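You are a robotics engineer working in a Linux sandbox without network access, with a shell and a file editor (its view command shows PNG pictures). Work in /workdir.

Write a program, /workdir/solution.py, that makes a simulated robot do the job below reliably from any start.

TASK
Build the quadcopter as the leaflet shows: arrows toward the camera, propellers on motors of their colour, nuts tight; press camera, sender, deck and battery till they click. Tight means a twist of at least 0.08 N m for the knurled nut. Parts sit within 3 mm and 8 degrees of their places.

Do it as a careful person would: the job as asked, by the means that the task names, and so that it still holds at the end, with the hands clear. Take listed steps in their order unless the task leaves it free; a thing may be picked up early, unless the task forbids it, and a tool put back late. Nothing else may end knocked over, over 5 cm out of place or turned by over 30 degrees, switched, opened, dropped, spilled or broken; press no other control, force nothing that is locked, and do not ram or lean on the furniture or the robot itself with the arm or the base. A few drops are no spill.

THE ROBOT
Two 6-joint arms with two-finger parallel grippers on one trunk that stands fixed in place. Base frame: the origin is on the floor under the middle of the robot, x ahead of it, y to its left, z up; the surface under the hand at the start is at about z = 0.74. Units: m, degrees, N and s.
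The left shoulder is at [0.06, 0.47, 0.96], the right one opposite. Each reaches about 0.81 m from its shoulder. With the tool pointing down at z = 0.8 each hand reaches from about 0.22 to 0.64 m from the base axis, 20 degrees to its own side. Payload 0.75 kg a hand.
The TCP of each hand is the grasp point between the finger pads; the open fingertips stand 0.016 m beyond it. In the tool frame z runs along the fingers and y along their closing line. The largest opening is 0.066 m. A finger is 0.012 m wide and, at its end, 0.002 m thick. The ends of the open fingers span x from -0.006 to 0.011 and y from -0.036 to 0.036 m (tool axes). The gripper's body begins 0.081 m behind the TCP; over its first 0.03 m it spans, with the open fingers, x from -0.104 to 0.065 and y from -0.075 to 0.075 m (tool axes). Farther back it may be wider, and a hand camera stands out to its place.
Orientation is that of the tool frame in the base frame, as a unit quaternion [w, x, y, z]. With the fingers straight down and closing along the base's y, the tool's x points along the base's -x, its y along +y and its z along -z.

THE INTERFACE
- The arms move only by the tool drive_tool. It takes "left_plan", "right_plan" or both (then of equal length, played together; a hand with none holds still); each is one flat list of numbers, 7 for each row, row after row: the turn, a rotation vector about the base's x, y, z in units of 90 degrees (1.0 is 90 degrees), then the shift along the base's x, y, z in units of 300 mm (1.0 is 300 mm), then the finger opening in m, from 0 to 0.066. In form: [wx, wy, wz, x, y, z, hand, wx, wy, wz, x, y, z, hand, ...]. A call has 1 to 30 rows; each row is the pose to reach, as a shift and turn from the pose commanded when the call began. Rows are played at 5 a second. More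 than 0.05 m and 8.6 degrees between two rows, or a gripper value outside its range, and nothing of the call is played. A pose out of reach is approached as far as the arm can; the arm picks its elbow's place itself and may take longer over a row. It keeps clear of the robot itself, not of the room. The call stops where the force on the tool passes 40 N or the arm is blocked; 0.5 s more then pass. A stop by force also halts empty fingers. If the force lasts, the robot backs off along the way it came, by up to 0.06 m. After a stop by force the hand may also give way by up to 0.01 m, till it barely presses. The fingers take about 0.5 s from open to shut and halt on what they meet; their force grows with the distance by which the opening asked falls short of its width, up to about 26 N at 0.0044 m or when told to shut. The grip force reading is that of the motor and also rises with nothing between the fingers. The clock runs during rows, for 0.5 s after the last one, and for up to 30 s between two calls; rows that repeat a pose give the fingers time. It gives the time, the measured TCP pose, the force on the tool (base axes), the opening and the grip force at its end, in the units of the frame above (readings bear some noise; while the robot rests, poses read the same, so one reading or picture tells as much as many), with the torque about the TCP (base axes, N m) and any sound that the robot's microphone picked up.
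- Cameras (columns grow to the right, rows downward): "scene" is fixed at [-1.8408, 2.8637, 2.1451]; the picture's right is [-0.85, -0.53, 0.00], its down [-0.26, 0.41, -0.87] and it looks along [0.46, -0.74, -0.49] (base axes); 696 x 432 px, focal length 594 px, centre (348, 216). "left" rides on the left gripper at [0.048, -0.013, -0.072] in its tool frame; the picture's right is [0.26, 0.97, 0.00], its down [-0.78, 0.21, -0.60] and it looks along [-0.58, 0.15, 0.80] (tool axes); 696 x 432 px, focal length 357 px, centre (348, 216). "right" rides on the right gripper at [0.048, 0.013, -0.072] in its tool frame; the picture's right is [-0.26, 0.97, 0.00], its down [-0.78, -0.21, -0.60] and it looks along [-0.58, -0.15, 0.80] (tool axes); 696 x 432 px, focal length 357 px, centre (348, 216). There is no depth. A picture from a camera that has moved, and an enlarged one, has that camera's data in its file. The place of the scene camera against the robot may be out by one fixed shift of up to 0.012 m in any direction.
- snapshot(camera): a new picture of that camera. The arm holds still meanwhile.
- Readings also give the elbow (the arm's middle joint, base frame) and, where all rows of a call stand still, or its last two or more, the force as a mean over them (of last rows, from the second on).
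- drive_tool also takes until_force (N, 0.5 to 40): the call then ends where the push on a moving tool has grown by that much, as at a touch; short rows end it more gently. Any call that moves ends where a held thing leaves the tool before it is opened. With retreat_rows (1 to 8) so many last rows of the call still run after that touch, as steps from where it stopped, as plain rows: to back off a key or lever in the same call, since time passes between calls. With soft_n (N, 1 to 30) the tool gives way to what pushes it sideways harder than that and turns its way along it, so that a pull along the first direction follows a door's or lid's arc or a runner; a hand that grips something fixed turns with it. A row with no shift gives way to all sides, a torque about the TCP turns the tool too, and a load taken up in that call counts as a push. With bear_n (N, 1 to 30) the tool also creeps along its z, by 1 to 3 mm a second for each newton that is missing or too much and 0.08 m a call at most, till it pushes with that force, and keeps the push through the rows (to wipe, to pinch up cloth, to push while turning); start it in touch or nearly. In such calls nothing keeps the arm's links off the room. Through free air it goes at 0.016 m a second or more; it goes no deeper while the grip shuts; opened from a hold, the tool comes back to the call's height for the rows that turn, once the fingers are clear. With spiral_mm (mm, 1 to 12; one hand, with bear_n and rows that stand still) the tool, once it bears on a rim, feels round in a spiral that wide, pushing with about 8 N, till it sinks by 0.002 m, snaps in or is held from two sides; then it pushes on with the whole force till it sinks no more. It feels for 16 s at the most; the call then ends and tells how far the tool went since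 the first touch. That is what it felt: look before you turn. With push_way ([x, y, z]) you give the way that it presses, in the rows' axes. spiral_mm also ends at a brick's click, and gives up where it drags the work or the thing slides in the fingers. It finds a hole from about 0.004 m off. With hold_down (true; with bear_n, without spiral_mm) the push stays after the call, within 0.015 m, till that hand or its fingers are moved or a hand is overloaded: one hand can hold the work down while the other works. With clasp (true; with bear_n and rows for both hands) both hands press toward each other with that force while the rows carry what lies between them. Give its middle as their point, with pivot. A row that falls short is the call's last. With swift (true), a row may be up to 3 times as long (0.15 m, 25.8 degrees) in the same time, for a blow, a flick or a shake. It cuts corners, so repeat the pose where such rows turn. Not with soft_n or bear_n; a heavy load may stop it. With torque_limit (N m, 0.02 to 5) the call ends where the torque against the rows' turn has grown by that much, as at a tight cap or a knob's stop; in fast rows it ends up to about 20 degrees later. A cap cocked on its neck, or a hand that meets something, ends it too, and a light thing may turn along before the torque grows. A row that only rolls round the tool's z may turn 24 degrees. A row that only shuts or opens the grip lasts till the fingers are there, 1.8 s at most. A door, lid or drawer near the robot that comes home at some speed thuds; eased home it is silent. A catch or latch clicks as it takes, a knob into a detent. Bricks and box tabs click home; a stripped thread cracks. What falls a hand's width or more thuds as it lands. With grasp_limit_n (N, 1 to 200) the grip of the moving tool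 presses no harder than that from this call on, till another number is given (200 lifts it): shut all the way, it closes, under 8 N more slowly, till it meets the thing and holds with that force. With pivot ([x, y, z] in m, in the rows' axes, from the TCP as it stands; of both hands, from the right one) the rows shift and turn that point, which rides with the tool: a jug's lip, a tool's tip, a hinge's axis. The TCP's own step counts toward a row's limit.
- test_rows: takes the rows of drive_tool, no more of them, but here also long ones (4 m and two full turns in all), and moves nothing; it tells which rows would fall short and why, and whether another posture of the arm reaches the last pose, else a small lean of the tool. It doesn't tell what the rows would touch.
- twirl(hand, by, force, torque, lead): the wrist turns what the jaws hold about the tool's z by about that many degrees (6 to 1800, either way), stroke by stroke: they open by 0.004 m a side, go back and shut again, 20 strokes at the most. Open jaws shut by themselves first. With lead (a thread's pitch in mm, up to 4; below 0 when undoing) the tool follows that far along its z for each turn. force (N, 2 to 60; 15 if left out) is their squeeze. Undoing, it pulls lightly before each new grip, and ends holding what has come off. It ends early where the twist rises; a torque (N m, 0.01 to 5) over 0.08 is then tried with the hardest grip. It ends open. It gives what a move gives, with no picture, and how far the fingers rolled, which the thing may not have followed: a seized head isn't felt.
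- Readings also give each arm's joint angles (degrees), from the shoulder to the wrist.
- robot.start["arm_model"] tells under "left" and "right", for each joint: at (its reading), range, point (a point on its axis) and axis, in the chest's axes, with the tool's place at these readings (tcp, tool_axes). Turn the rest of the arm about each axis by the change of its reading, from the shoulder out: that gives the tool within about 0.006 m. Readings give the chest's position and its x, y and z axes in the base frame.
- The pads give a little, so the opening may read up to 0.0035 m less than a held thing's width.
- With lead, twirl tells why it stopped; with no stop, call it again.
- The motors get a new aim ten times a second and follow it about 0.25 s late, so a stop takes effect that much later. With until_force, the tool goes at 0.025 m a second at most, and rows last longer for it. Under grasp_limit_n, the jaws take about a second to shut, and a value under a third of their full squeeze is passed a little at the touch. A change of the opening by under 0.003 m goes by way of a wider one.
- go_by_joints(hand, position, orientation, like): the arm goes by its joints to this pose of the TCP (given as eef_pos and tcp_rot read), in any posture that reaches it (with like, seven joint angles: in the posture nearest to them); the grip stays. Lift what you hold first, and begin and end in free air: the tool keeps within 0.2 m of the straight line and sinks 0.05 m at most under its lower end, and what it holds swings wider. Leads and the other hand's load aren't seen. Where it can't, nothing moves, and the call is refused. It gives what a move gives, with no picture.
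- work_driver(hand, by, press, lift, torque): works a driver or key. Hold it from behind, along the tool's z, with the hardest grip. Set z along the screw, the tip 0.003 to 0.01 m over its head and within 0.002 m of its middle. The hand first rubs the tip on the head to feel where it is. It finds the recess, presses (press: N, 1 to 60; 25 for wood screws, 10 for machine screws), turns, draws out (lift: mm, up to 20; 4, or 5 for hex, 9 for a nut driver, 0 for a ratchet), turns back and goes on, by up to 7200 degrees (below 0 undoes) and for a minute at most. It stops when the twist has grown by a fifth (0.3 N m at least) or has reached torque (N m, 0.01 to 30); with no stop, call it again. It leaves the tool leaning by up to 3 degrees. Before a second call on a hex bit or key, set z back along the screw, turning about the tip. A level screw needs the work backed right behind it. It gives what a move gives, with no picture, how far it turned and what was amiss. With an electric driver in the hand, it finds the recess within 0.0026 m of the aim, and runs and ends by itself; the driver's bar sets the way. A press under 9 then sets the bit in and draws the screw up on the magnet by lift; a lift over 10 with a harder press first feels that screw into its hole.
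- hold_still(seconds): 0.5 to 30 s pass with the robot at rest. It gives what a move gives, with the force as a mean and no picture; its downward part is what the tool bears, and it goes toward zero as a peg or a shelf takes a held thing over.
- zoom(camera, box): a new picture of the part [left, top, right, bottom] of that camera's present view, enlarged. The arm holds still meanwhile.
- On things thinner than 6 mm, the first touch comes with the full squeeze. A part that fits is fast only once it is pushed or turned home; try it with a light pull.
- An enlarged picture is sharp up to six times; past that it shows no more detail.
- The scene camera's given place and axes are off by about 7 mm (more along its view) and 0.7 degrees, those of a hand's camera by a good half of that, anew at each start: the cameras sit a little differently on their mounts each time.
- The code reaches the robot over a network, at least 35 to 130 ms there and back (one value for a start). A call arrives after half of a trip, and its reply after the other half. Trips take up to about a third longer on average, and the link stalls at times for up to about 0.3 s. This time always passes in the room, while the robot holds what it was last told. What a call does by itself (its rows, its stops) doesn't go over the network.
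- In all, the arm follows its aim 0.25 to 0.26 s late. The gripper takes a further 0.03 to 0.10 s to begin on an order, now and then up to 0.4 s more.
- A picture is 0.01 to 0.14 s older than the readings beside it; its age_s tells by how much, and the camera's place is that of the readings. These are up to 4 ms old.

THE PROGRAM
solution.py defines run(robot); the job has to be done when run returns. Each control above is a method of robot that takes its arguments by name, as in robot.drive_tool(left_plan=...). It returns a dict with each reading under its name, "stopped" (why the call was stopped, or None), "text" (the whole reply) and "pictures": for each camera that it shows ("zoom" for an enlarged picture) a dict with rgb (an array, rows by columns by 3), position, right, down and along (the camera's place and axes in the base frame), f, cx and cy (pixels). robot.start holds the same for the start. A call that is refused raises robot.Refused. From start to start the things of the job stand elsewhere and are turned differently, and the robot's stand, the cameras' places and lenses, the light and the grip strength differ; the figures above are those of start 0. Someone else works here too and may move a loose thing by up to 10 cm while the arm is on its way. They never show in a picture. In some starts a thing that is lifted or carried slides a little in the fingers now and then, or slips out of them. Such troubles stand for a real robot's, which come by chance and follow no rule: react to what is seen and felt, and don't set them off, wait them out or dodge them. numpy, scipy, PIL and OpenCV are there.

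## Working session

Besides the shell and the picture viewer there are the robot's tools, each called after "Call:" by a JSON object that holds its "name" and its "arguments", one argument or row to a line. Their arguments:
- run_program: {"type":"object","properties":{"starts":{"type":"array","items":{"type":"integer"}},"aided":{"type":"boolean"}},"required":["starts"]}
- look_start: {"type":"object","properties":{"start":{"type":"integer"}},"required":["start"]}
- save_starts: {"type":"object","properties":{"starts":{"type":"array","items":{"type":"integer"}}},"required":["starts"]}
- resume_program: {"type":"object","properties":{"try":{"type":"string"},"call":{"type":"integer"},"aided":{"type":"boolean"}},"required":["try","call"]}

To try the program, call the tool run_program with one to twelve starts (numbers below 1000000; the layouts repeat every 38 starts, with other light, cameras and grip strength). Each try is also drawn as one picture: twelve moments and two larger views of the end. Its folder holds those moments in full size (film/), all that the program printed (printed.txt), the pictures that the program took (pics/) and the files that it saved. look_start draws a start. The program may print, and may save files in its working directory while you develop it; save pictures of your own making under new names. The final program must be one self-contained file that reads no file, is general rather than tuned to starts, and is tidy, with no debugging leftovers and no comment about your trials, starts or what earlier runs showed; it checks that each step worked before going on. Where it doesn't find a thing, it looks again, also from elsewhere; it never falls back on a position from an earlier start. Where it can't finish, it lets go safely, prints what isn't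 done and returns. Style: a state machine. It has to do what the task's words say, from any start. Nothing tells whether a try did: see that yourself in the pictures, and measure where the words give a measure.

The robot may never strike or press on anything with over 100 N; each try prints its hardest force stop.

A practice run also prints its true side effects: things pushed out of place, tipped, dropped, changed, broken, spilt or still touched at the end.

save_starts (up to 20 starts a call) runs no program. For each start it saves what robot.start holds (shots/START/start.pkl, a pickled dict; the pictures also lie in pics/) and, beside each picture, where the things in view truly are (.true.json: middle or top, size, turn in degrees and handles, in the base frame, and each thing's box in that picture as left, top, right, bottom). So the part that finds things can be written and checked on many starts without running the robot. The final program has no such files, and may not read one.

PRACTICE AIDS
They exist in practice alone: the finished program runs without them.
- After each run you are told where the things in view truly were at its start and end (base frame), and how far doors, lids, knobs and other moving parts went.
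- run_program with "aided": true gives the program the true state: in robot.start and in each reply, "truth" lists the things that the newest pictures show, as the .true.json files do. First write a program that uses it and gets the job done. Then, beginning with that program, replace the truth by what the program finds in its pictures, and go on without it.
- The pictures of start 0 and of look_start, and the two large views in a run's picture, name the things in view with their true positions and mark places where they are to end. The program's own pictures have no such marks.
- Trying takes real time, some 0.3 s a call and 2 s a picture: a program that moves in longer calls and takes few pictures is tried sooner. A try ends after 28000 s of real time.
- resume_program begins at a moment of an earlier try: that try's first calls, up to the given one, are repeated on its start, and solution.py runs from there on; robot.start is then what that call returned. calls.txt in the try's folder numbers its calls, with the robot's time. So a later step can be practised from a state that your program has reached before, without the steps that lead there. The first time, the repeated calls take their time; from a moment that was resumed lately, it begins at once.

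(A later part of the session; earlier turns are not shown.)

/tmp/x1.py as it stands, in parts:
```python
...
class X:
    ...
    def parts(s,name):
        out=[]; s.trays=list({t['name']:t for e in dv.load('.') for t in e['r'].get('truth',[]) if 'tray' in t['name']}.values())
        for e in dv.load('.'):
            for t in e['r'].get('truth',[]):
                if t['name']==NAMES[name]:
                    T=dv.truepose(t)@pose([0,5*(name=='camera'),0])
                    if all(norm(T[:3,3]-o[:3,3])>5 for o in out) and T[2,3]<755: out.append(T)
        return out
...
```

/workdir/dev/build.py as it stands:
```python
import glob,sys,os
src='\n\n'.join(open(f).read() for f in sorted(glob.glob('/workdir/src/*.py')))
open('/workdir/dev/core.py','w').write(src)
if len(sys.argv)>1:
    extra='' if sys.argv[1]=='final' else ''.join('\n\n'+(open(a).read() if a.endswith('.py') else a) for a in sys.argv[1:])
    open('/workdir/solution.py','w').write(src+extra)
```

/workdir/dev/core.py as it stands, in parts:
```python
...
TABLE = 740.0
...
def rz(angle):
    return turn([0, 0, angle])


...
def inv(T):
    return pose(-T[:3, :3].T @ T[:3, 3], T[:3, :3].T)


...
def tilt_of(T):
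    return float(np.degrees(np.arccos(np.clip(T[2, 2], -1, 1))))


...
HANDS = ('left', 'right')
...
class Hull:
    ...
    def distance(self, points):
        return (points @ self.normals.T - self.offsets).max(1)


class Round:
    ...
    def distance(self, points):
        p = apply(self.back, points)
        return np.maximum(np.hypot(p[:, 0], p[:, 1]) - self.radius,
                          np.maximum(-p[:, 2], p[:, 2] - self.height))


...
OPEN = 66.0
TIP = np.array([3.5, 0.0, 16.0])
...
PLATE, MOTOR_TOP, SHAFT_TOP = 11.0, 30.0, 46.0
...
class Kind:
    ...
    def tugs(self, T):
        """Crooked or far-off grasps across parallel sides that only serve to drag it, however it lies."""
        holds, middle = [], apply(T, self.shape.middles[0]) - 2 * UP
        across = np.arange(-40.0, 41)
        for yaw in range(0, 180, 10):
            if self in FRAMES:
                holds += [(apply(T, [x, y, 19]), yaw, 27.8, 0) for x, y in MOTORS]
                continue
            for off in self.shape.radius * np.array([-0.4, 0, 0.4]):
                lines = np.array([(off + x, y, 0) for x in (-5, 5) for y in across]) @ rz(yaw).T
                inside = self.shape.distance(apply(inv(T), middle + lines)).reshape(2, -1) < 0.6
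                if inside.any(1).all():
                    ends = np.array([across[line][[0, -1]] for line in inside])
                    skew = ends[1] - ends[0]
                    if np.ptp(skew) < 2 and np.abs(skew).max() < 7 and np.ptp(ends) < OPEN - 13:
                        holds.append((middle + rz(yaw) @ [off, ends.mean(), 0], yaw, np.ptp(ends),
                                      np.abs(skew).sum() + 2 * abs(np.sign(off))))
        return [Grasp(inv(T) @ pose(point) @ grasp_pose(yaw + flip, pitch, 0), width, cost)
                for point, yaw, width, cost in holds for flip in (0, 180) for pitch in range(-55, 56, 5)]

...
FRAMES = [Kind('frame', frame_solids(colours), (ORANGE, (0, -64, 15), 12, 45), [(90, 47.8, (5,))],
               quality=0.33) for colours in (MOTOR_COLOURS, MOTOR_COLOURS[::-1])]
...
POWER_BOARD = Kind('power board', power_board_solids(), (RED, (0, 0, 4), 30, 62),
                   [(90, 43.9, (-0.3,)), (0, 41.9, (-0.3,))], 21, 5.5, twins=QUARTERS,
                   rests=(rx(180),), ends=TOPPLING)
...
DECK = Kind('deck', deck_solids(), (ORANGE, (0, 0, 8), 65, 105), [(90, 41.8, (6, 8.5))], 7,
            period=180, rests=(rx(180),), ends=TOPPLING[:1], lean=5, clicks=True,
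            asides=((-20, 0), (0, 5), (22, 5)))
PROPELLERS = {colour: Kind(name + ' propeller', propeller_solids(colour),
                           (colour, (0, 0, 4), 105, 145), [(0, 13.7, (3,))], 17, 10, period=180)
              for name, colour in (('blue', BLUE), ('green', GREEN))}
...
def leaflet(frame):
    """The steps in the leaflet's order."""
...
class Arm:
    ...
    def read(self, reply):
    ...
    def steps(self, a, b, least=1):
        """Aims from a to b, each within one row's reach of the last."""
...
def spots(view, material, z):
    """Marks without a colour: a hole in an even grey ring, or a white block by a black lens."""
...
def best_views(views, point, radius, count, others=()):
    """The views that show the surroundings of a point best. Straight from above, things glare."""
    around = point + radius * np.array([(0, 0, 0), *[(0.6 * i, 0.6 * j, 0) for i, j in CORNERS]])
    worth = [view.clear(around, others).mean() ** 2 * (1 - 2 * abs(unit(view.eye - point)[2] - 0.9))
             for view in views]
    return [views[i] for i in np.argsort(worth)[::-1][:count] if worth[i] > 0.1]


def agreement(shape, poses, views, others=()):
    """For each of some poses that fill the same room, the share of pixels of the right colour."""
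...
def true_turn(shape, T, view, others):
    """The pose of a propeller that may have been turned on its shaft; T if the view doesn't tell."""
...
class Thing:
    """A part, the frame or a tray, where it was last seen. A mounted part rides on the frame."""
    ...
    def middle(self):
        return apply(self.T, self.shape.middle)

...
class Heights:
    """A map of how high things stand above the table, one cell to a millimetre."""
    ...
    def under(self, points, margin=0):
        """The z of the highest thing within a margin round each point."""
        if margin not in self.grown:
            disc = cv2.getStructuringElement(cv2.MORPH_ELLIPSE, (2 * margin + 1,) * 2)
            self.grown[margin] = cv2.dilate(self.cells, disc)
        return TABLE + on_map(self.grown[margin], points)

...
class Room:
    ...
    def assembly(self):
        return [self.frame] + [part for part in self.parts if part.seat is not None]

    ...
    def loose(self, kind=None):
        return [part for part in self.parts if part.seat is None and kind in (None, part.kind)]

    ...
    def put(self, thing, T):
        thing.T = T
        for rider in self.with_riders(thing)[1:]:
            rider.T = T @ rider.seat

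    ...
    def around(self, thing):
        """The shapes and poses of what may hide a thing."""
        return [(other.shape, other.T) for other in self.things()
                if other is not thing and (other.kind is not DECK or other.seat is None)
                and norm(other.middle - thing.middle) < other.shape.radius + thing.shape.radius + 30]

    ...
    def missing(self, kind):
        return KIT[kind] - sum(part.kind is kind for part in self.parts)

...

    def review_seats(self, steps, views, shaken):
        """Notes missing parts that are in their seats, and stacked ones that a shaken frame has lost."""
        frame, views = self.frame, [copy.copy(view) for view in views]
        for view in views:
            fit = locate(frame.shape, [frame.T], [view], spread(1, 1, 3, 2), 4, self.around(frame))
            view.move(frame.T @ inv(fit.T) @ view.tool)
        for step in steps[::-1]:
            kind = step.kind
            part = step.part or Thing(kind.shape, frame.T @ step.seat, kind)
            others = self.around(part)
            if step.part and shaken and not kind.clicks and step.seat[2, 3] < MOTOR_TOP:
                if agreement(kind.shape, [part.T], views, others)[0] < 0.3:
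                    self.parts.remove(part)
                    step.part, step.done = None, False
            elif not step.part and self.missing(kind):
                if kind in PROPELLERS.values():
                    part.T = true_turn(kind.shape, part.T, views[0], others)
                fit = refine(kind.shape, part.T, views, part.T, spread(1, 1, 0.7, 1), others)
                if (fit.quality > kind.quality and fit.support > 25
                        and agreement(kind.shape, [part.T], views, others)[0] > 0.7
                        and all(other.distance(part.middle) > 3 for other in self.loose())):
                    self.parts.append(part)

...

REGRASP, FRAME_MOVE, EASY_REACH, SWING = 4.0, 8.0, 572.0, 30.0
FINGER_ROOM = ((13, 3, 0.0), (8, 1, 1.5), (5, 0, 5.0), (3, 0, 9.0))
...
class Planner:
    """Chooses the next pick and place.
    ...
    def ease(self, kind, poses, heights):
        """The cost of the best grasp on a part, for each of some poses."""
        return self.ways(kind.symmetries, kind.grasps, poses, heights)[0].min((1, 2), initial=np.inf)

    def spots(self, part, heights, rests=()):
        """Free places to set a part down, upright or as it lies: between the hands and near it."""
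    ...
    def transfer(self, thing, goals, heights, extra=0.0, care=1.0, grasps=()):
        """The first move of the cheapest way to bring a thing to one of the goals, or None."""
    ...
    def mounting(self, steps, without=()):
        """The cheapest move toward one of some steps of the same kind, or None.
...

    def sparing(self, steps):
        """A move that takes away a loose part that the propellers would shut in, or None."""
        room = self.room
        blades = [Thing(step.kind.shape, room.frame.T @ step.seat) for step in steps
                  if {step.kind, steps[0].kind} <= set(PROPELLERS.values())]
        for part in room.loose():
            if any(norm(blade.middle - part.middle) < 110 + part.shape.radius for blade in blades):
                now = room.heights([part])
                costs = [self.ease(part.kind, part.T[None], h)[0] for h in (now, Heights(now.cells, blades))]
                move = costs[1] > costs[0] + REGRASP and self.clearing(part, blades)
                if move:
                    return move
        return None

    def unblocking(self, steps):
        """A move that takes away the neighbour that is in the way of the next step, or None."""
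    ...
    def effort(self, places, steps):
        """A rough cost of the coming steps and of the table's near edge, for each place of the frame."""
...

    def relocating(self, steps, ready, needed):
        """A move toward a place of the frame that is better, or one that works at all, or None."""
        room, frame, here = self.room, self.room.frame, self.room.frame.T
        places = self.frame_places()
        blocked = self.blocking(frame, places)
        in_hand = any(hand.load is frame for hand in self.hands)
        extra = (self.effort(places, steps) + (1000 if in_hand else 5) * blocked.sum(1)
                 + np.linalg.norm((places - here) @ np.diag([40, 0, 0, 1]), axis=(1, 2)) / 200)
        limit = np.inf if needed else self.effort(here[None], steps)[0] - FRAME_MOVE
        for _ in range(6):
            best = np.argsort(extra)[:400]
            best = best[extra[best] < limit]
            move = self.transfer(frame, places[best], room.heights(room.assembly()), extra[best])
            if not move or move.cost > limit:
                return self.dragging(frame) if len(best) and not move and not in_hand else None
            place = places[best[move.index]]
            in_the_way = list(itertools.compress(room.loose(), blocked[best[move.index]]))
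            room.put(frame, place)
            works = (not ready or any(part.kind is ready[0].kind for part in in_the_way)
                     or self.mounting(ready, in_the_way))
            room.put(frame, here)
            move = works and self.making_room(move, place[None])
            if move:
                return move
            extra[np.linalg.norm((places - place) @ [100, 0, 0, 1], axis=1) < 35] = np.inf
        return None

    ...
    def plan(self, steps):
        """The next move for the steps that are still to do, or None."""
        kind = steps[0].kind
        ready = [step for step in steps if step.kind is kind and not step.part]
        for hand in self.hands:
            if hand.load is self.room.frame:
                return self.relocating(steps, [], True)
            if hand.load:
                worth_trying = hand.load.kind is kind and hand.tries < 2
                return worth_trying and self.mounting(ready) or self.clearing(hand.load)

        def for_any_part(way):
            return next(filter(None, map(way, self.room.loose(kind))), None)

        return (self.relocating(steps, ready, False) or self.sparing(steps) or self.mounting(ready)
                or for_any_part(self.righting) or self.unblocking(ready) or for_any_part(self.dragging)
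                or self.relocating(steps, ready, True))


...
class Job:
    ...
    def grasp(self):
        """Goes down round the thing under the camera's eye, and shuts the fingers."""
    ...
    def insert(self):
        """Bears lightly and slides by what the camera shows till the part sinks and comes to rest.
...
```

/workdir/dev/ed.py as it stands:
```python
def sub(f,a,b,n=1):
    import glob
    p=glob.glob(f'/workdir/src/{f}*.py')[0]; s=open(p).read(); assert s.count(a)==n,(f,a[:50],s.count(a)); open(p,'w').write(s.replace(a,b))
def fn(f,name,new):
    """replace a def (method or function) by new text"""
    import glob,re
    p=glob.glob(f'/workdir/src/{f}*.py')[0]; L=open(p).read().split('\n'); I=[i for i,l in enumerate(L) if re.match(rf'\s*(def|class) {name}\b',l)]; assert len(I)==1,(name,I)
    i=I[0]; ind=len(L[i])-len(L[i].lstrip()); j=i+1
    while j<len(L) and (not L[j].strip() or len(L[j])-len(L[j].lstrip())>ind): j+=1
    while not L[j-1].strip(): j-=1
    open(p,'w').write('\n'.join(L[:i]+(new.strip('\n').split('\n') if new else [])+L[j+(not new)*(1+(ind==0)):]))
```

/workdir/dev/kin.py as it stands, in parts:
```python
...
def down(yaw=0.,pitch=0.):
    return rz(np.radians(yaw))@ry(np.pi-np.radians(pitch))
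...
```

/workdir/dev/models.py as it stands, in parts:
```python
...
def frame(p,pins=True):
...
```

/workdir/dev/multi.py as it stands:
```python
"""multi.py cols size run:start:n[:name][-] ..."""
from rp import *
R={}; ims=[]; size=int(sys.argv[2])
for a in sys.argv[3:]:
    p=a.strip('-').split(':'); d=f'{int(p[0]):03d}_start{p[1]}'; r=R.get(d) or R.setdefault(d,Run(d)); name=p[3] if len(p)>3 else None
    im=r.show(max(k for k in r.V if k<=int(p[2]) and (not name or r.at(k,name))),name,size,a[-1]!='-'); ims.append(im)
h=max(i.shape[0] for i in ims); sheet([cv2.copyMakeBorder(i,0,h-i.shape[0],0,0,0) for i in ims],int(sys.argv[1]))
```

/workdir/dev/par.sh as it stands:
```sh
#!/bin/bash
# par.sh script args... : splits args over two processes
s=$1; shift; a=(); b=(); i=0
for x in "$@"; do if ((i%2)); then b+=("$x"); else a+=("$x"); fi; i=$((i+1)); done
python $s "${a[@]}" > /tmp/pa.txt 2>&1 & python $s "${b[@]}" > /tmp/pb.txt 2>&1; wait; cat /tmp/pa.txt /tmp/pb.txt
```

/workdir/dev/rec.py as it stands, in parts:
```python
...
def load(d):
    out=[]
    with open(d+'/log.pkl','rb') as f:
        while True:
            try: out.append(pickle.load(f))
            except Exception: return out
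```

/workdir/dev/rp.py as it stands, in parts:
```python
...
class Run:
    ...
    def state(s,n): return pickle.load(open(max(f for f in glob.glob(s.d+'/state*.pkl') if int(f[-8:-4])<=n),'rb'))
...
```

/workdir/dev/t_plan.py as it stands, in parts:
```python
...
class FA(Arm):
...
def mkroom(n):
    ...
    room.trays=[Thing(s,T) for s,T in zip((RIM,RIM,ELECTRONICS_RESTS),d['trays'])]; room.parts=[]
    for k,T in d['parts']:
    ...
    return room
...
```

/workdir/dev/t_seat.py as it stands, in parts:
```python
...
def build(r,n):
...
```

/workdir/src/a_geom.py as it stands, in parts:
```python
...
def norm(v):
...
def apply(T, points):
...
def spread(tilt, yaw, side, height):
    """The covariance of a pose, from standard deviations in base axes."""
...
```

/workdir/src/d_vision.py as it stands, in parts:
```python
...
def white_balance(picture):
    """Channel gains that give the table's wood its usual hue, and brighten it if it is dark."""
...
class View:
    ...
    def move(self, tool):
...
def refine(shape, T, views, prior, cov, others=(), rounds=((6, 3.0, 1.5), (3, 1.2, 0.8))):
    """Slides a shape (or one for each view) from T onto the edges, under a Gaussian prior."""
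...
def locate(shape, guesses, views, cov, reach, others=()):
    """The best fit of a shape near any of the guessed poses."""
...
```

```bash
cd /workdir/dev; python - <<'EOF' 2>&1 | cut -c1-250 | head -50
import glob,re,numpy as np
for f in sorted(glob.glob('/workdir/runs/*/out.txt')):
    L=open(f).read().split('\n'); out=[]; kind=None; state=None; first=0; n=0
    for l in L:
        m=re.match(r'MOVE (.*) (left|right) cost',l)
        if m: kind=m[1]; n+=1
        m=re.match(r'#\d+ (\w+)',l)
        if m: state=m[1]; first=0
        if 'slipped out' in l: out.append('OUT:'+kind[:6]+'@'+state[:4])
        m=re.match(r' +\d+ (.*) q(\S+) s\S+ \[(.*)\]',l)
        if m and m[1]==kind and state in('align','set_down') and first<2:
            first+=1; d=np.array(m[3].split(),float)
            if np.linalg.norm(d[3:])>2.2 and float(m[2])>.3: out.append(f'{kind[:6]}({d[5]:.0f}/{np.linalg.norm(d[3:]):.0f})')
    if out: print(f[14:-8],n,*out)
EOF
```

```text
021_start10 6 OUT:flight@surv OUT:flight@carr
021_start27 26 blue p(-2/3) green (1/4)
021_start5 31 blue p(7/7) blue p(7/7) blue p(7/7) blue p(7/7) blue p(7/7) blue p(7/7) blue p(3/3)
021_start6 29 OUT:deck@carr
021_start7 29 OUT:frame@carr OUT:flight@carr
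022_start1 19 camera(2/8)
023_start10 27 frame(-1/4)
023_start16 33 frame(-2/4)
023_start2 39 OUT:blue p@carr
023_start29 23 frame(-2/3) frame(-2/3) OUT:deck@carr
023_start3 40 frame(-0/3)
023_start31 34 nut(-2/3) OUT:nut@alig OUT:nut@surv
023_start6 25 frame(2/2)
024_start40 12 OUT:frame@carr
025_start43 28 deck(4/4) deck(-2/3) deck(-2/2)
025_start57 28 OUT:frame@carr
025_start65 27 OUT:batter@carr
025_start69 27 OUT:frame@gras
025_start70 26 frame(-3/3) sender(-3/3)
025_start90 24 OUT:power @carr spacer(-2/2)
027_start116 25 sender(-3/3)
027_start118 32 OUT:flight@carr
027_start136 29 flight(-3/3)
028_start161 22 frame(-2/4) frame(-2/4)
028_start177 22 blue p(2/4)
029_start177 24 nut(11/11)
030_start189 7 nut(-2/3)
031_start191 46 blue p(1/4)
040_start1034 26 OUT:frame@carr
040_start1063 13 OUT:spacer@carr spacer(-3/3) OUT:spacer@carr
040_start202 26 camera(2/3) camera(-2/3)
```

```bash
cd /workdir/dev; cat t_plan.py | cut -c1-260 | head -60
```

```text
from lay import *
K={k.name:k for k in KIT}
class FA(Arm):
    def __init__(s,h): s.hand=h; s.offsets=np.zeros(6); s.load=None
def mkroom(n):
    d=pickle.load(open(f'../cache/room{n}.pkl','rb')); room=Room(); room.ground,room.bare=d['ground'],d['bare']; room.edge=(100+np.median(room.bare[:,500:1000].argmax(0)),0); room.frame=Thing(FRAMES[0].shape,d['F'],FRAMES[0])
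    room.trays=[Thing(s,T) for s,T in zip((RIM,RIM,ELECTRONICS_RESTS),d['trays'])]; room.parts=[]
    for k,T in d['parts']:
        th=Thing(K[k].shape,T,K[k]); th.T=raised(T,max(0,room.floor(th.middle)-apply(T,th.shape.corners)[:,2].min())); room.parts.append(th)
    return room
if __name__=='__main__':
  for n in map(int,sys.argv[1:]):
    room=mkroom(n); P=Planner(room,[FA(h) for h in HANDS]); steps=leaflet(FRAMES[0]); out=[]; t0=time.time(); F=room.frame.T
    for it in range(45):
        todo=[s for s in steps if not s.done]
        if not todo: break
        m=P.plan(todo)
        if not m: out.append('FAIL '+todo[0].kind.name); break
        a,b=(round(180-tilt_of(T@m.grasp.T)) for T in(m.start,m.goal)); nm=m.thing.kind.name[:2]+'~'*m.dragged
        tag=f"{nm}{m.hand.hand[0].upper()}{a}{'/'+str(b) if abs(a-b)>3 else ''}{'!'*(int(m.start_gap<13)+int(m.start_gap<8))}{'?'*(int(m.goal_gap<13)+int(m.goal_gap<8))}"
        room.put(m.thing,m.goal)
        if m.step: m.step.part=m.thing; m.step.done=True; m.thing.seat=m.step.seat; out.append(tag if max(a,b)>15 or '!' in tag or '?' in tag else '.')
        else: out.append(f"[{tag}>{m.goal[0,3]:.0f},{m.goal[1,3]:.0f}]")
    print(n,f"({F[0,3]:.0f},{F[1,3]:.0f} e{room.from_edge(apply(F,FEET)).min():.0f})",' '.join(out).replace('. ','.'),f'{time.time()-t0:.0f}s',flush=True)
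```

```bash
cd /workdir/dev; cat > /tmp/e2.py <<'EOF'
import sys; sys.path.insert(0,'/workdir/dev')
from ed import *
sub('i','REGRASP, FRAME_MOVE, EASY_REACH, SWING = 4.0, 8.0, 572.0, 30.0','REGRASP, FRAME_MOVE, UNSECURED, EASY_REACH, SWING = 4.0, 8.0, 10.0, 572.0, 30.0')
sub('i','''        limit = np.inf if needed else self.effort(here[None], steps)[0] - FRAME_MOVE
''','''        limit = np.inf if needed else self.effort(here[None], steps)[0] - self.reluctance()
''')
sub('i','''    def relocating(self, steps, ready, needed):''','''    def reluctance(self):
        """What a move of the frame has to gain: more while it carries parts that nothing holds down."""
        room, kinds = self.room, [part.kind for part in self.room.assembly()]
        if any(room.frame.distance(part.middle) < 8 for part in room.loose()):
            return np.inf
        return FRAME_MOVE + UNSECURED * (POWER_BOARD in kinds and DECK not in kinds)

    def relocating(self, steps, ready, needed):''')
EOF
python /tmp/e2.py; python build.py; cat > t_plan2.py <<'EOF'
from t_plan import *
import core,os
core.UNSECURED=float(os.environ['U'])
for n in map(int,sys.argv[1:]):
    room=mkroom(n); P=Planner(room,[FA(h) for h in HANDS]); steps=leaflet(FRAMES[0]); out=[]; tilts=[]; mv=0
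    for it in range(45):
        todo=[s for s in steps if not s.done]
        if not todo: break
        m=P.plan(todo)
        if not m: out.append('FAIL'); break
        room.put(m.thing,m.goal); mv+=1
        if m.step: m.step.part=m.thing; m.step.done=True; m.thing.seat=m.step.seat; tilts.append(round(180-tilt_of(m.goal@m.grasp.T)))
        elif m.thing is room.frame: out.append(19-len(todo))
    print(n,'moves',mv,'frame at',out,'tilts',[t for t in tilts if t>20],flush=True)
EOF
ls ../cache/room*.pkl | wc -l; time (U=0 timeout 170 python t_plan2.py $(seq 0 3 37) > /tmp/u0.txt 2>&1 & U=10 timeout 170 python t_plan2.py $(seq 0 3 37) > /tmp/u1.txt 2>&1; wait); paste /tmp/u0.txt /tmp/u1.txt | cut -c1-200 | head -20
```

```text
38
0 moves 22 frame at [1, 12] tilts []	0 moves 22 frame at [8] tilts []
3 moves 27 frame at [0, 11, 15] tilts []	3 moves 27 frame at [0, 11, 15] tilts []
6 moves 22 frame at [0, 12] tilts []	6 moves 22 frame at [0, 12] tilts []
9 moves 22 frame at [0, 10, 15] tilts []	9 moves 22 frame at [0, 10, 15] tilts []
12 moves 21 frame at [0] tilts [30]	12 moves 21 frame at [0] tilts [30]
15 moves 22 frame at [0] tilts []	15 moves 22 frame at [0] tilts []
18 moves 26 frame at [0, 12] tilts []	18 moves 26 frame at [0, 12] tilts []
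21 moves 23 frame at [0, 15] tilts []	21 moves 23 frame at [0, 15] tilts []
24 moves 22 frame at [0, 10] tilts []	24 moves 22 frame at [0, 10] tilts []
real	2m50.015s
user	5m32.733s
sys	0m1.311s
```

```bash
cd /workdir/dev; cat > /tmp/e3.py <<'EOF'
import sys; sys.path.insert(0,'/workdir/dev')
from ed import *
sub('i','REGRASP, FRAME_MOVE, UNSECURED, EASY_REACH, SWING = 4.0, 8.0, 10.0, 572.0, 30.0','REGRASP, FRAME_MOVE, EASY_REACH, SWING = 4.0, 8.0, 572.0, 30.0')
sub('i','self.effort(here[None], steps)[0] - self.reluctance()','self.effort(here[None], steps)[0] - FRAME_MOVE')
fn('i','reluctance','')
fn('h','review_seats','''
    def covered(self, part):
        others = [other for other in self.assembly()[1:] if other is not part]
        return Heights(0 * self.ground, others).under(part.middle) > part.middle[2]

    def review_seats(self, steps, views, shaken):
        """Notes missing parts that are in their seats, and unsecured ones that a shaken frame has lost."""
        frame, views = self.frame, [copy.copy(view) for view in views]
        for view in views:
            fit = locate(frame.shape, [frame.T], [view], spread(1, 1, 3, 2), 4, self.around(frame))
            view.move(frame.T @ inv(fit.T) @ view.tool)
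        for step in steps[::-1]:
            kind = step.kind
            part = step.part or Thing(kind.shape, frame.T @ step.seat, kind)
            near, others = best_views(views, part.middle, kind.shape.radius, 3), self.around(part)
            if not (near and (shaken if step.part else self.missing(kind))) or kind.clicks or self.covered(part):
                continue
            if kind in PROPELLERS.values():
                part.T = true_turn(kind.shape, part.T, near[0], others)
            share = agreement(kind.shape, [part.T], near, others)[0]
            if step.part and share < 0.3:
                self.parts.remove(part)
                step.part, step.done = None, False
            elif not step.part and share > 0.5 and all(other.distance(part.middle) > 3 for other in self.loose()):
                fit = refine(kind.shape, part.T, near, part.T, spread(1, 1, 0.7, 1), others)
                if fit.quality > kind.quality and fit.support > 25:
                    self.parts.append(part)
''')
sub('c','''                lines = np.array([(off + x, y, 0) for x in (-5, 5) for y in across]) @ rz(yaw).T
                inside = self.shape.distance(apply(inv(T), middle + lines)).reshape(2, -1) < 0.6
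                if inside.any(1).all():
                    ends = np.array([across[line][[0, -1]] for line in inside])
                    skew = ends[1] - ends[0]
''','''                lines = np.array([(off + x, y, 0) for x in (-5, 5, 0) for y in across]) @ rz(yaw).T
                inside = self.shape.distance(apply(inv(T), middle + lines)).reshape(3, -1) < 0.6
                if inside.any(1).all():
                    ends = np.array([across[line][[0, -1]] for line in inside])
                    skew = ends[1] - ends[0]
''')
EOF
python /tmp/e3.py; python build.py; ./par.sh t_seat.py 040_start1018:330 040_start1018:338 040_start1034:331 040_start1063:135 040_start1063:262 040_start1017:970 040_start1079:958 040_start1011:check:nut 040_start1048:check:nut 040_start1066:check:nut 040_start1070:check:nut 040_start1080:check 2>&1 | cut -c1-220 | head -20; sed -n 70,100p ../runs/040_start1063/out.txt | cut -c1-150; python multi.py 2 600 40:1063:137- 40:1063:139- 40:1063:141- 40:1063:143- | tail -3
```

```text
040_start1018:330 seen nut 0.79 nut 0.64 nut 0.62 green 0.23 blue  0.16 green 0.18 blue  0.18 stand 0.00 stand 0.00 stand 0.91 stand 0.83 fligh 0.69 | undone 0 added ['standoff'] 3s
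040_start1034:331 seen nut 1.00 nut 0.64 nut 0.63 nut 1.00 green 0.17 blue  0.18 green 0.19 blue  0.17 stand 0.01 stand 0.00 stand 0.00 stand 0.82 fligh 0.75 | undone 1 added [] 4s
040_start1063:262 seen nut 1.00 nut 0.94 nut 0.99 nut 1.00 green 0.17 blue  0.15 green 0.14 blue  0.22 stand 0.00 stand 0.00 stand 0.00 stand 0.00 fligh 0.11 space 0.25 power 0.14 | undone 1 added [] 3s
040_start1079:958 seen nut 0.91 nut 1.00 nut 1.00 nut 1.00 green 0.99 | undone 0 added [] 2s
040_start1048:check:nut seen nut 0.98 nut 0.99 nut 1.00 nut 1.00 green 0.98 blue  0.93 green 0.97 blue  0.91 | undone 0 added ['nut', 'nut', 'nut', 'nut'] 1s
040_start1070:check:nut seen nut 1.00 nut 0.97 nut 0.98 nut 1.00 green 0.99 blue  0.95 green 0.98 blue  0.90 | undone 0 added ['nut', 'nut', 'nut', 'nut'] 2s
040_start1018:338 seen nut 0.67 nut 0.65 nut 0.54 nut 0.56 green 0.17 blue  0.14 green 0.17 blue  0.18 stand 0.00 stand 0.00 stand 0.74 stand 0.72 fligh 0.67 | undone 0 added ['standoff'] 3s
040_start1063:135 seen nut 0.69 nut 0.84 nut 0.95 nut 0.66 green 0.19 blue  0.11 green 0.23 blue  0.42 stand 0.01 stand 0.00 stand 0.00 stand 0.00 fligh 0.04 space 0.26 power 0.61 | undone 0 added [] 3s
040_start1017:970 seen nut 1.00 nut 1.00 | undone 0 added [] 1s
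040_start1011:check:nut seen nut 0.98 nut 1.00 nut 1.00 nut 1.00 green 0.98 blue  0.94 green 0.97 blue  0.90 | undone 0 added ['nut', 'nut', 'nut', 'nut'] 2s
040_start1066:check:nut seen nut 0.98 nut 1.00 nut 0.98 nut 1.00 green 0.96 blue  0.89 green 0.93 blue  0.82 | undone 0 added ['nut', 'nut', 'nut'] 2s
040_start1080:check seen nut 1.00 nut 1.00 nut 1.00 nut 1.00 | undone 0 added [] 2s
     129 spacer q0.82 s344 [ 0.3 -0.2  0.   0.   0.1 -0.2]
     132 spacer q0.78 s296 [ 0.1 -0.1  0.  -0.   0.1  0.2]
#133 carry 450s
CARRY: the spacer slipped out of the fingers
#134 recover 455s
#135 choose 455s
#135 search 455s
     141 frame q0.37 s894 [ 0.3 -0.2 -0.  -0.  -0.3  0.1]
#144 choose 476s
MOVE frame right cost 10.6 tilt 0 0 gaps 13.0 13.0 from [379.9 -12.  740. ] to [370. -48. 740.] spot
#145 approach 487s
     146 frame q0.54 s250 [-0.1 -0.4  0.1 -0.3 -0.7 -0.3]
#147 grasp 493s
     148 frame q0.53 s484 [-0.1 -0.3 -0.1  0.1  0.  -0.4]
     152 frame q0.58 s270 [-0.  -0.2 -0.  -0.1  0.1 -0.3]
     155 frame q0.50 s197 [-0.3  0.2 -0.   0.1 -0.3 -0.5]
#156 carry 508s
#157 set_down 517s
     157 frame q0.48 s193 [ 0.   0.1 -0.   0.  -0.1 -0.1]
#163 release 530s
#166 inspect 537s
     167 frame q0.50 s292 [ 0.3  0.1  0.1 -2.1 -1.  -0.5]
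#168 choose 541s
MOVE spacer right cost 0.3 tilt 0 0 gaps 13.0 13.0 from [379.8  19.5 756.6] to [367.9 -49.1 756.1] seat
#168 approach 542s
     169 spacer q0.03 s14 [  0.1   0.   -2.6  -4.9 -12.8  -0.9]
     169 spacer q0.05 s23 [  0.1   0.7  17.9  30.5 -17.3  -2.1]
APPROACH: the spacer is not where it was
#170 recover 548s
#171 choose 550s
#171 search 550s
```

View /tmp/m.png

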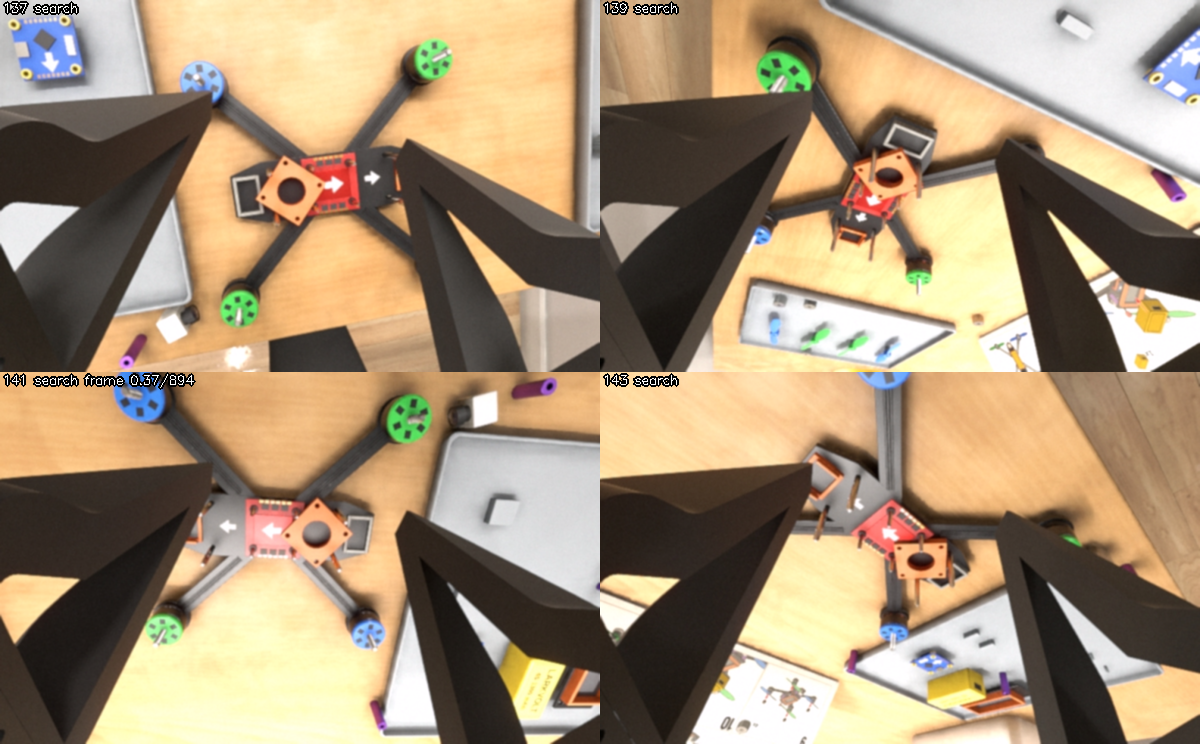

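```bash
cd /workdir/dev; cat > /tmp/e4.py <<'EOF'
import sys; sys.path.insert(0,'/workdir/dev')
from ed import *
sub('c','np.abs(skew).max() < 7 and np.ptp(ends) < OPEN - 13:','np.abs(skew).max() < 7 and np.ptp(ends) < OPEN - 9:')
sub('c','"""Crooked or far-off grasps across parallel sides that only serve to drag it, however it lies."""','"""Crooked or far-off grasps across parallel sides or corners that only serve to get it free."""')
sub('i','''    def sparing(self, steps):''','''    def extracting(self, part):
        """A move that takes a part that no proper grasp can lift to a free spot, or None."""
        heights = self.room.heights([part])
        if np.isfinite(self.ease(part.kind, part.T[None], heights)[0]):
            return None
        return self.transfer(part, self.spots(part, heights), heights, grasps=part.kind.tugs(part.T))

    def sparing(self, steps):''')
sub('i','''        return (self.relocating(steps, ready, False) or self.sparing(steps) or self.mounting(ready)
                or for_any_part(self.righting) or self.unblocking(ready) or for_any_part(self.dragging)
                or self.relocating(steps, ready, True))''','''        laden = any(self.room.lies_on_frame(part) for part in self.room.loose())
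        return (not laden and self.relocating(steps, ready, False) or self.sparing(steps)
                or self.mounting(ready) or for_any_part(self.righting) or self.unblocking(ready)
                or for_any_part(self.dragging) or for_any_part(self.extracting)
                or self.relocating(steps, ready, True))''')
sub('h','''    def covered(self, part):''','''    def lies_on_frame(self, part):
        below = Heights(0 * self.ground, self.assembly()).under(part.middle)
        return below > TABLE and apply(part.T, part.shape.corners)[:, 2].min() > TABLE + PLATE / 2

    def covered(self, part):''')
EOF
python /tmp/e4.py; python build.py; python - <<'EOF' 2>&1 | head -30
from t_seat import *
class FA(Arm):
    def __init__(s,h,o): s.hand=h; s.offsets=o; s.load=None
r=Run('040_start1063'); job,s=build(r,144); room=job.room; P=Planner(room,[FA(h,s['arms'][h][0]) for h in HANDS]); t0=time.time()
print([p.kind.name for p in room.loose() if room.lies_on_frame(p)])
for i in range(2):
    m=P.plan([x for x in job.steps if not x.done]); print(m.thing.kind.name,m.cost,m.grasp.width,m.start_gap,m.goal_gap,m.goal[:3,3],m.dragged,m.step,[round(180-tilt_of(T@m.grasp.T)) for T in(m.start,m.goal)],apply(m.grasp.T,TIP).round(1),time.time()-t0); room.put(m.thing,m.goal)
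EOF
```

```text
['spacer']
spacer 3.7550767929092297 38.0 13.0 13.0 [376. 252. 744.] False None [15, 15] [  0.2 -10.5   1.3] 3.3792927265167236
spacer 0.10239346304837377 38 13.0 13.0 [379.94 -11.98 756.6 ] False <core.Step object at 0x7fcfab0af890> [0, 0] [0.  0.  1.5] 3.9714531898498535
```

```bash
cd /workdir/dev; cat > /tmp/e5.py <<'EOF'
import sys; sys.path.insert(0,'/workdir/dev')
from ed import *
fn('j','dropped','''
    def dropped(self):
        """Whether the load is gone. Fingers that lose the frame may halt on one of its boards."""
        least = self.held_width * (0.93 if self.load is self.room.frame else 0.6)
        return self.load is not None and ('left the tool' in self.stopped or self.width < least)
''')
EOF
python /tmp/e5.py; python build.py; python unused.py | head; python - <<'EOF' 2>&1 | head
from dv import *
import re
W=[]
for d in sorted(glob.glob('/workdir/runs/040_*')+glob.glob('/workdir/runs/028_*')):
    L=load(d); T=open(d+'/out.txt').read().split('\n'); kind=None
    for l in T:
        m=re.match(r'MOVE (.*) (left|right) cost',l)
        if m: kind,h=m[1],m[2]
        m=re.match(r'#(\d+) (carry|set_down|release)',l)
        if m and kind=='frame':
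            r=L[int(m[1])-1]['r']
            if h+'_width' in r: W.append(round(r[h+'_width']*1e3,1))
print(len(W),sorted(W)[:8],max(W))
EOF
(timeout 420 python t_lost.py 0:50 > /tmp/la.txt 2>&1 & timeout 420 python t_lost.py 50:101 > /tmp/lb.txt 2>&1; wait); cat /tmp/la.txt /tmp/lb.txt | cut -c1-150 | head -20
```

```text
never read: []
edges {'eye'}
longest 119 24 lines 2819
81 [41.8, 41.8, 42.9, 42.9, 42.9, 47.5, 47.5, 47.5] 47.9
3 nut tilt 180 away 2 seen 4 -> [(1, 0)] 0s
24 nut tilt 0 away 5 seen 4 -> [] 0s
49 nut tilt 180 away 110 seen 3 -> [(1, 0)] 0s
ok 46 of 49
51 battery tilt 19 away 145 seen 1 -> [(9, 97)] 1s
68 nut tilt 180 away 1 seen 4 -> [(2, 0)] 0s
77 nut tilt 180 away 5 seen 4 -> [(4, 0)] 0s
ok 35 of 38
```

```bash
cd /workdir/dev; cat t_sv2.py | cut -c1-240; ls -d ../runs/03[3-9]_* | wc -l; python - <<'EOF' 2>&1 | head -20
from dv import *
out=[]
for d in sorted(glob.glob('/workdir/runs/03[3-9]_*')):
    g=[white_balance(cv2.imread(f'{d}/pics/000_{h}.png')[...,::-1])[1] for h in HANDS]; out.append((max(g),d[14:],np.round(g,2).tolist()))
print(*[f'{d}{g}' for _,d,g in sorted(out)[::-1][:14]],sum(o[0]>1.001 for o in out),len(out))
EOF
```

```text
"""t_sv2.py RUN_startS...: redo the first survey, compare with the truth"""
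from t_sv import *
from lay import truths
NAMES={'power board':'red power board','spacer':'orange stack spacer','flight board':'blue flight board','camera':'white flight camera','sender':'silver video sender','standoff':'purple standoff','deck':'top deck','battery':'yellow flight b
def early_truth(r):
    return truths(r.log[:60])
if __name__=='__main__':
  for a in sys.argv[1:]:
    r=Run(a); room,V,st=survey_room(r); tr=early_truth(r); Q={}
    fp=core.fit_part; cnt=[0]
    def fp2(kind,point,marked,views,*a_):
        f=fp(kind,point,marked,views,*a_); cnt[0]+=1; Q[tuple(f.T[:2,3].round(3))]=f.quality; return f
    core.fit_part=fp2; t=time.time(); room.find_parts(V); core.fit_part=fp
    out=[]
    for th in room.parts:
        c=[t for t in tr if t['name']==NAMES[th.kind.name] and norm(np.array(t['centre'])*1e3-th.middle)<18]
        out.append(f"{th.kind.name[:4]}{Q.get(tuple(th.T[:2,3].round(3)),0)*100:.0f}"+('' if c else '!WRONG')+(f'(t{tilt_of(th.T):.0f})' if tilt_of(th.T)>10 else ''))
    print(a,f'{time.time()-t:.0f}s fits {cnt[0]}','MISSING',[(k.name,room.missing(k)) for k in KIT if room.missing(k)],' '.join(out),flush=True)
15
039_start1018[1.21, 1.11] 039_start1070[1.14, 1.15] 033_start206[1.0, 1.03] 039_start1079[1.03, 1.0] 039_start1096[1.0, 1.0] 039_start1080[1.0, 1.0] 039_start1066[1.0, 1.0] 039_start1063[1.0, 1.0] 039_start1048[1.0, 1.0] 039_start1034[1.0, 1.0] 039_start1031[1.0, 1.0] 039_start1017[1.0, 1.0] 039_start1011[1.0, 1.0] 033_start202[1.0, 1.0] 4 15
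```

```bash
cd /workdir/dev; sed -i 's|    r=Run(a); room,V,st=survey_room(r)|    r=Run(a); G={h:white_balance(cv2.imread(f"{r.d}/pics/000_{h}.png")[...,::-1]) for h in HANDS}; [e.update(gain=G[e["hand"]]) for e in r.V.values()]; room,V,st=survey_room(r)|' t_sv2.py; ./par.sh t_sv2.py 039_start1018 039_start1070 033_start202 039_start1011 2>&1 | cut -c1-330 | head; python build.py final; python -c "import ast;ast.parse(open('/workdir/solution.py').read())"; tail -5 ../solution.py; grep -c "pickle\|open(" ../solution.py; cp -r ../src ../old/src_041; cp ../solution.py ../old/solution_041.py; df -h /workdir | tail -1
```

```text
039_start1018 14s fits 22 MISSING [] batt67 deck58 powe49 spac78 flig36 blue73 blue59 gree56 gree56 send63 stan80 stan78 stan70 stan72 nut72 nut67 nut61 nut63 came69
033_start202 77s fits 104 MISSING [] batt50 deck35 powe37 spac55 flig31 blue73 blue72 gree68 gree67 send57 stan67 stan72 stan66 stan59 nut82 nut82 nut82 nut75 came45
039_start1070 14s fits 20 MISSING [] batt64 deck51 powe42 spac82 flig45 blue74 blue73 gree71 gree67 send67 stan76 stan74 stan71 stan74 nut81 nut78 nut76 nut66 came63
039_start1011 18s fits 32 MISSING [] batt58 deck47 powe37 spac63 flig36 blue83 blue75 gree78 gree75 send59 stan66 stan67 stan76 stan57 nut74 nut76 nut62 nut48 came72
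        return State.DONE


def run(robot):
    Job(robot).run()
0
/dev/vda        252G   27G   56G  33% /
```

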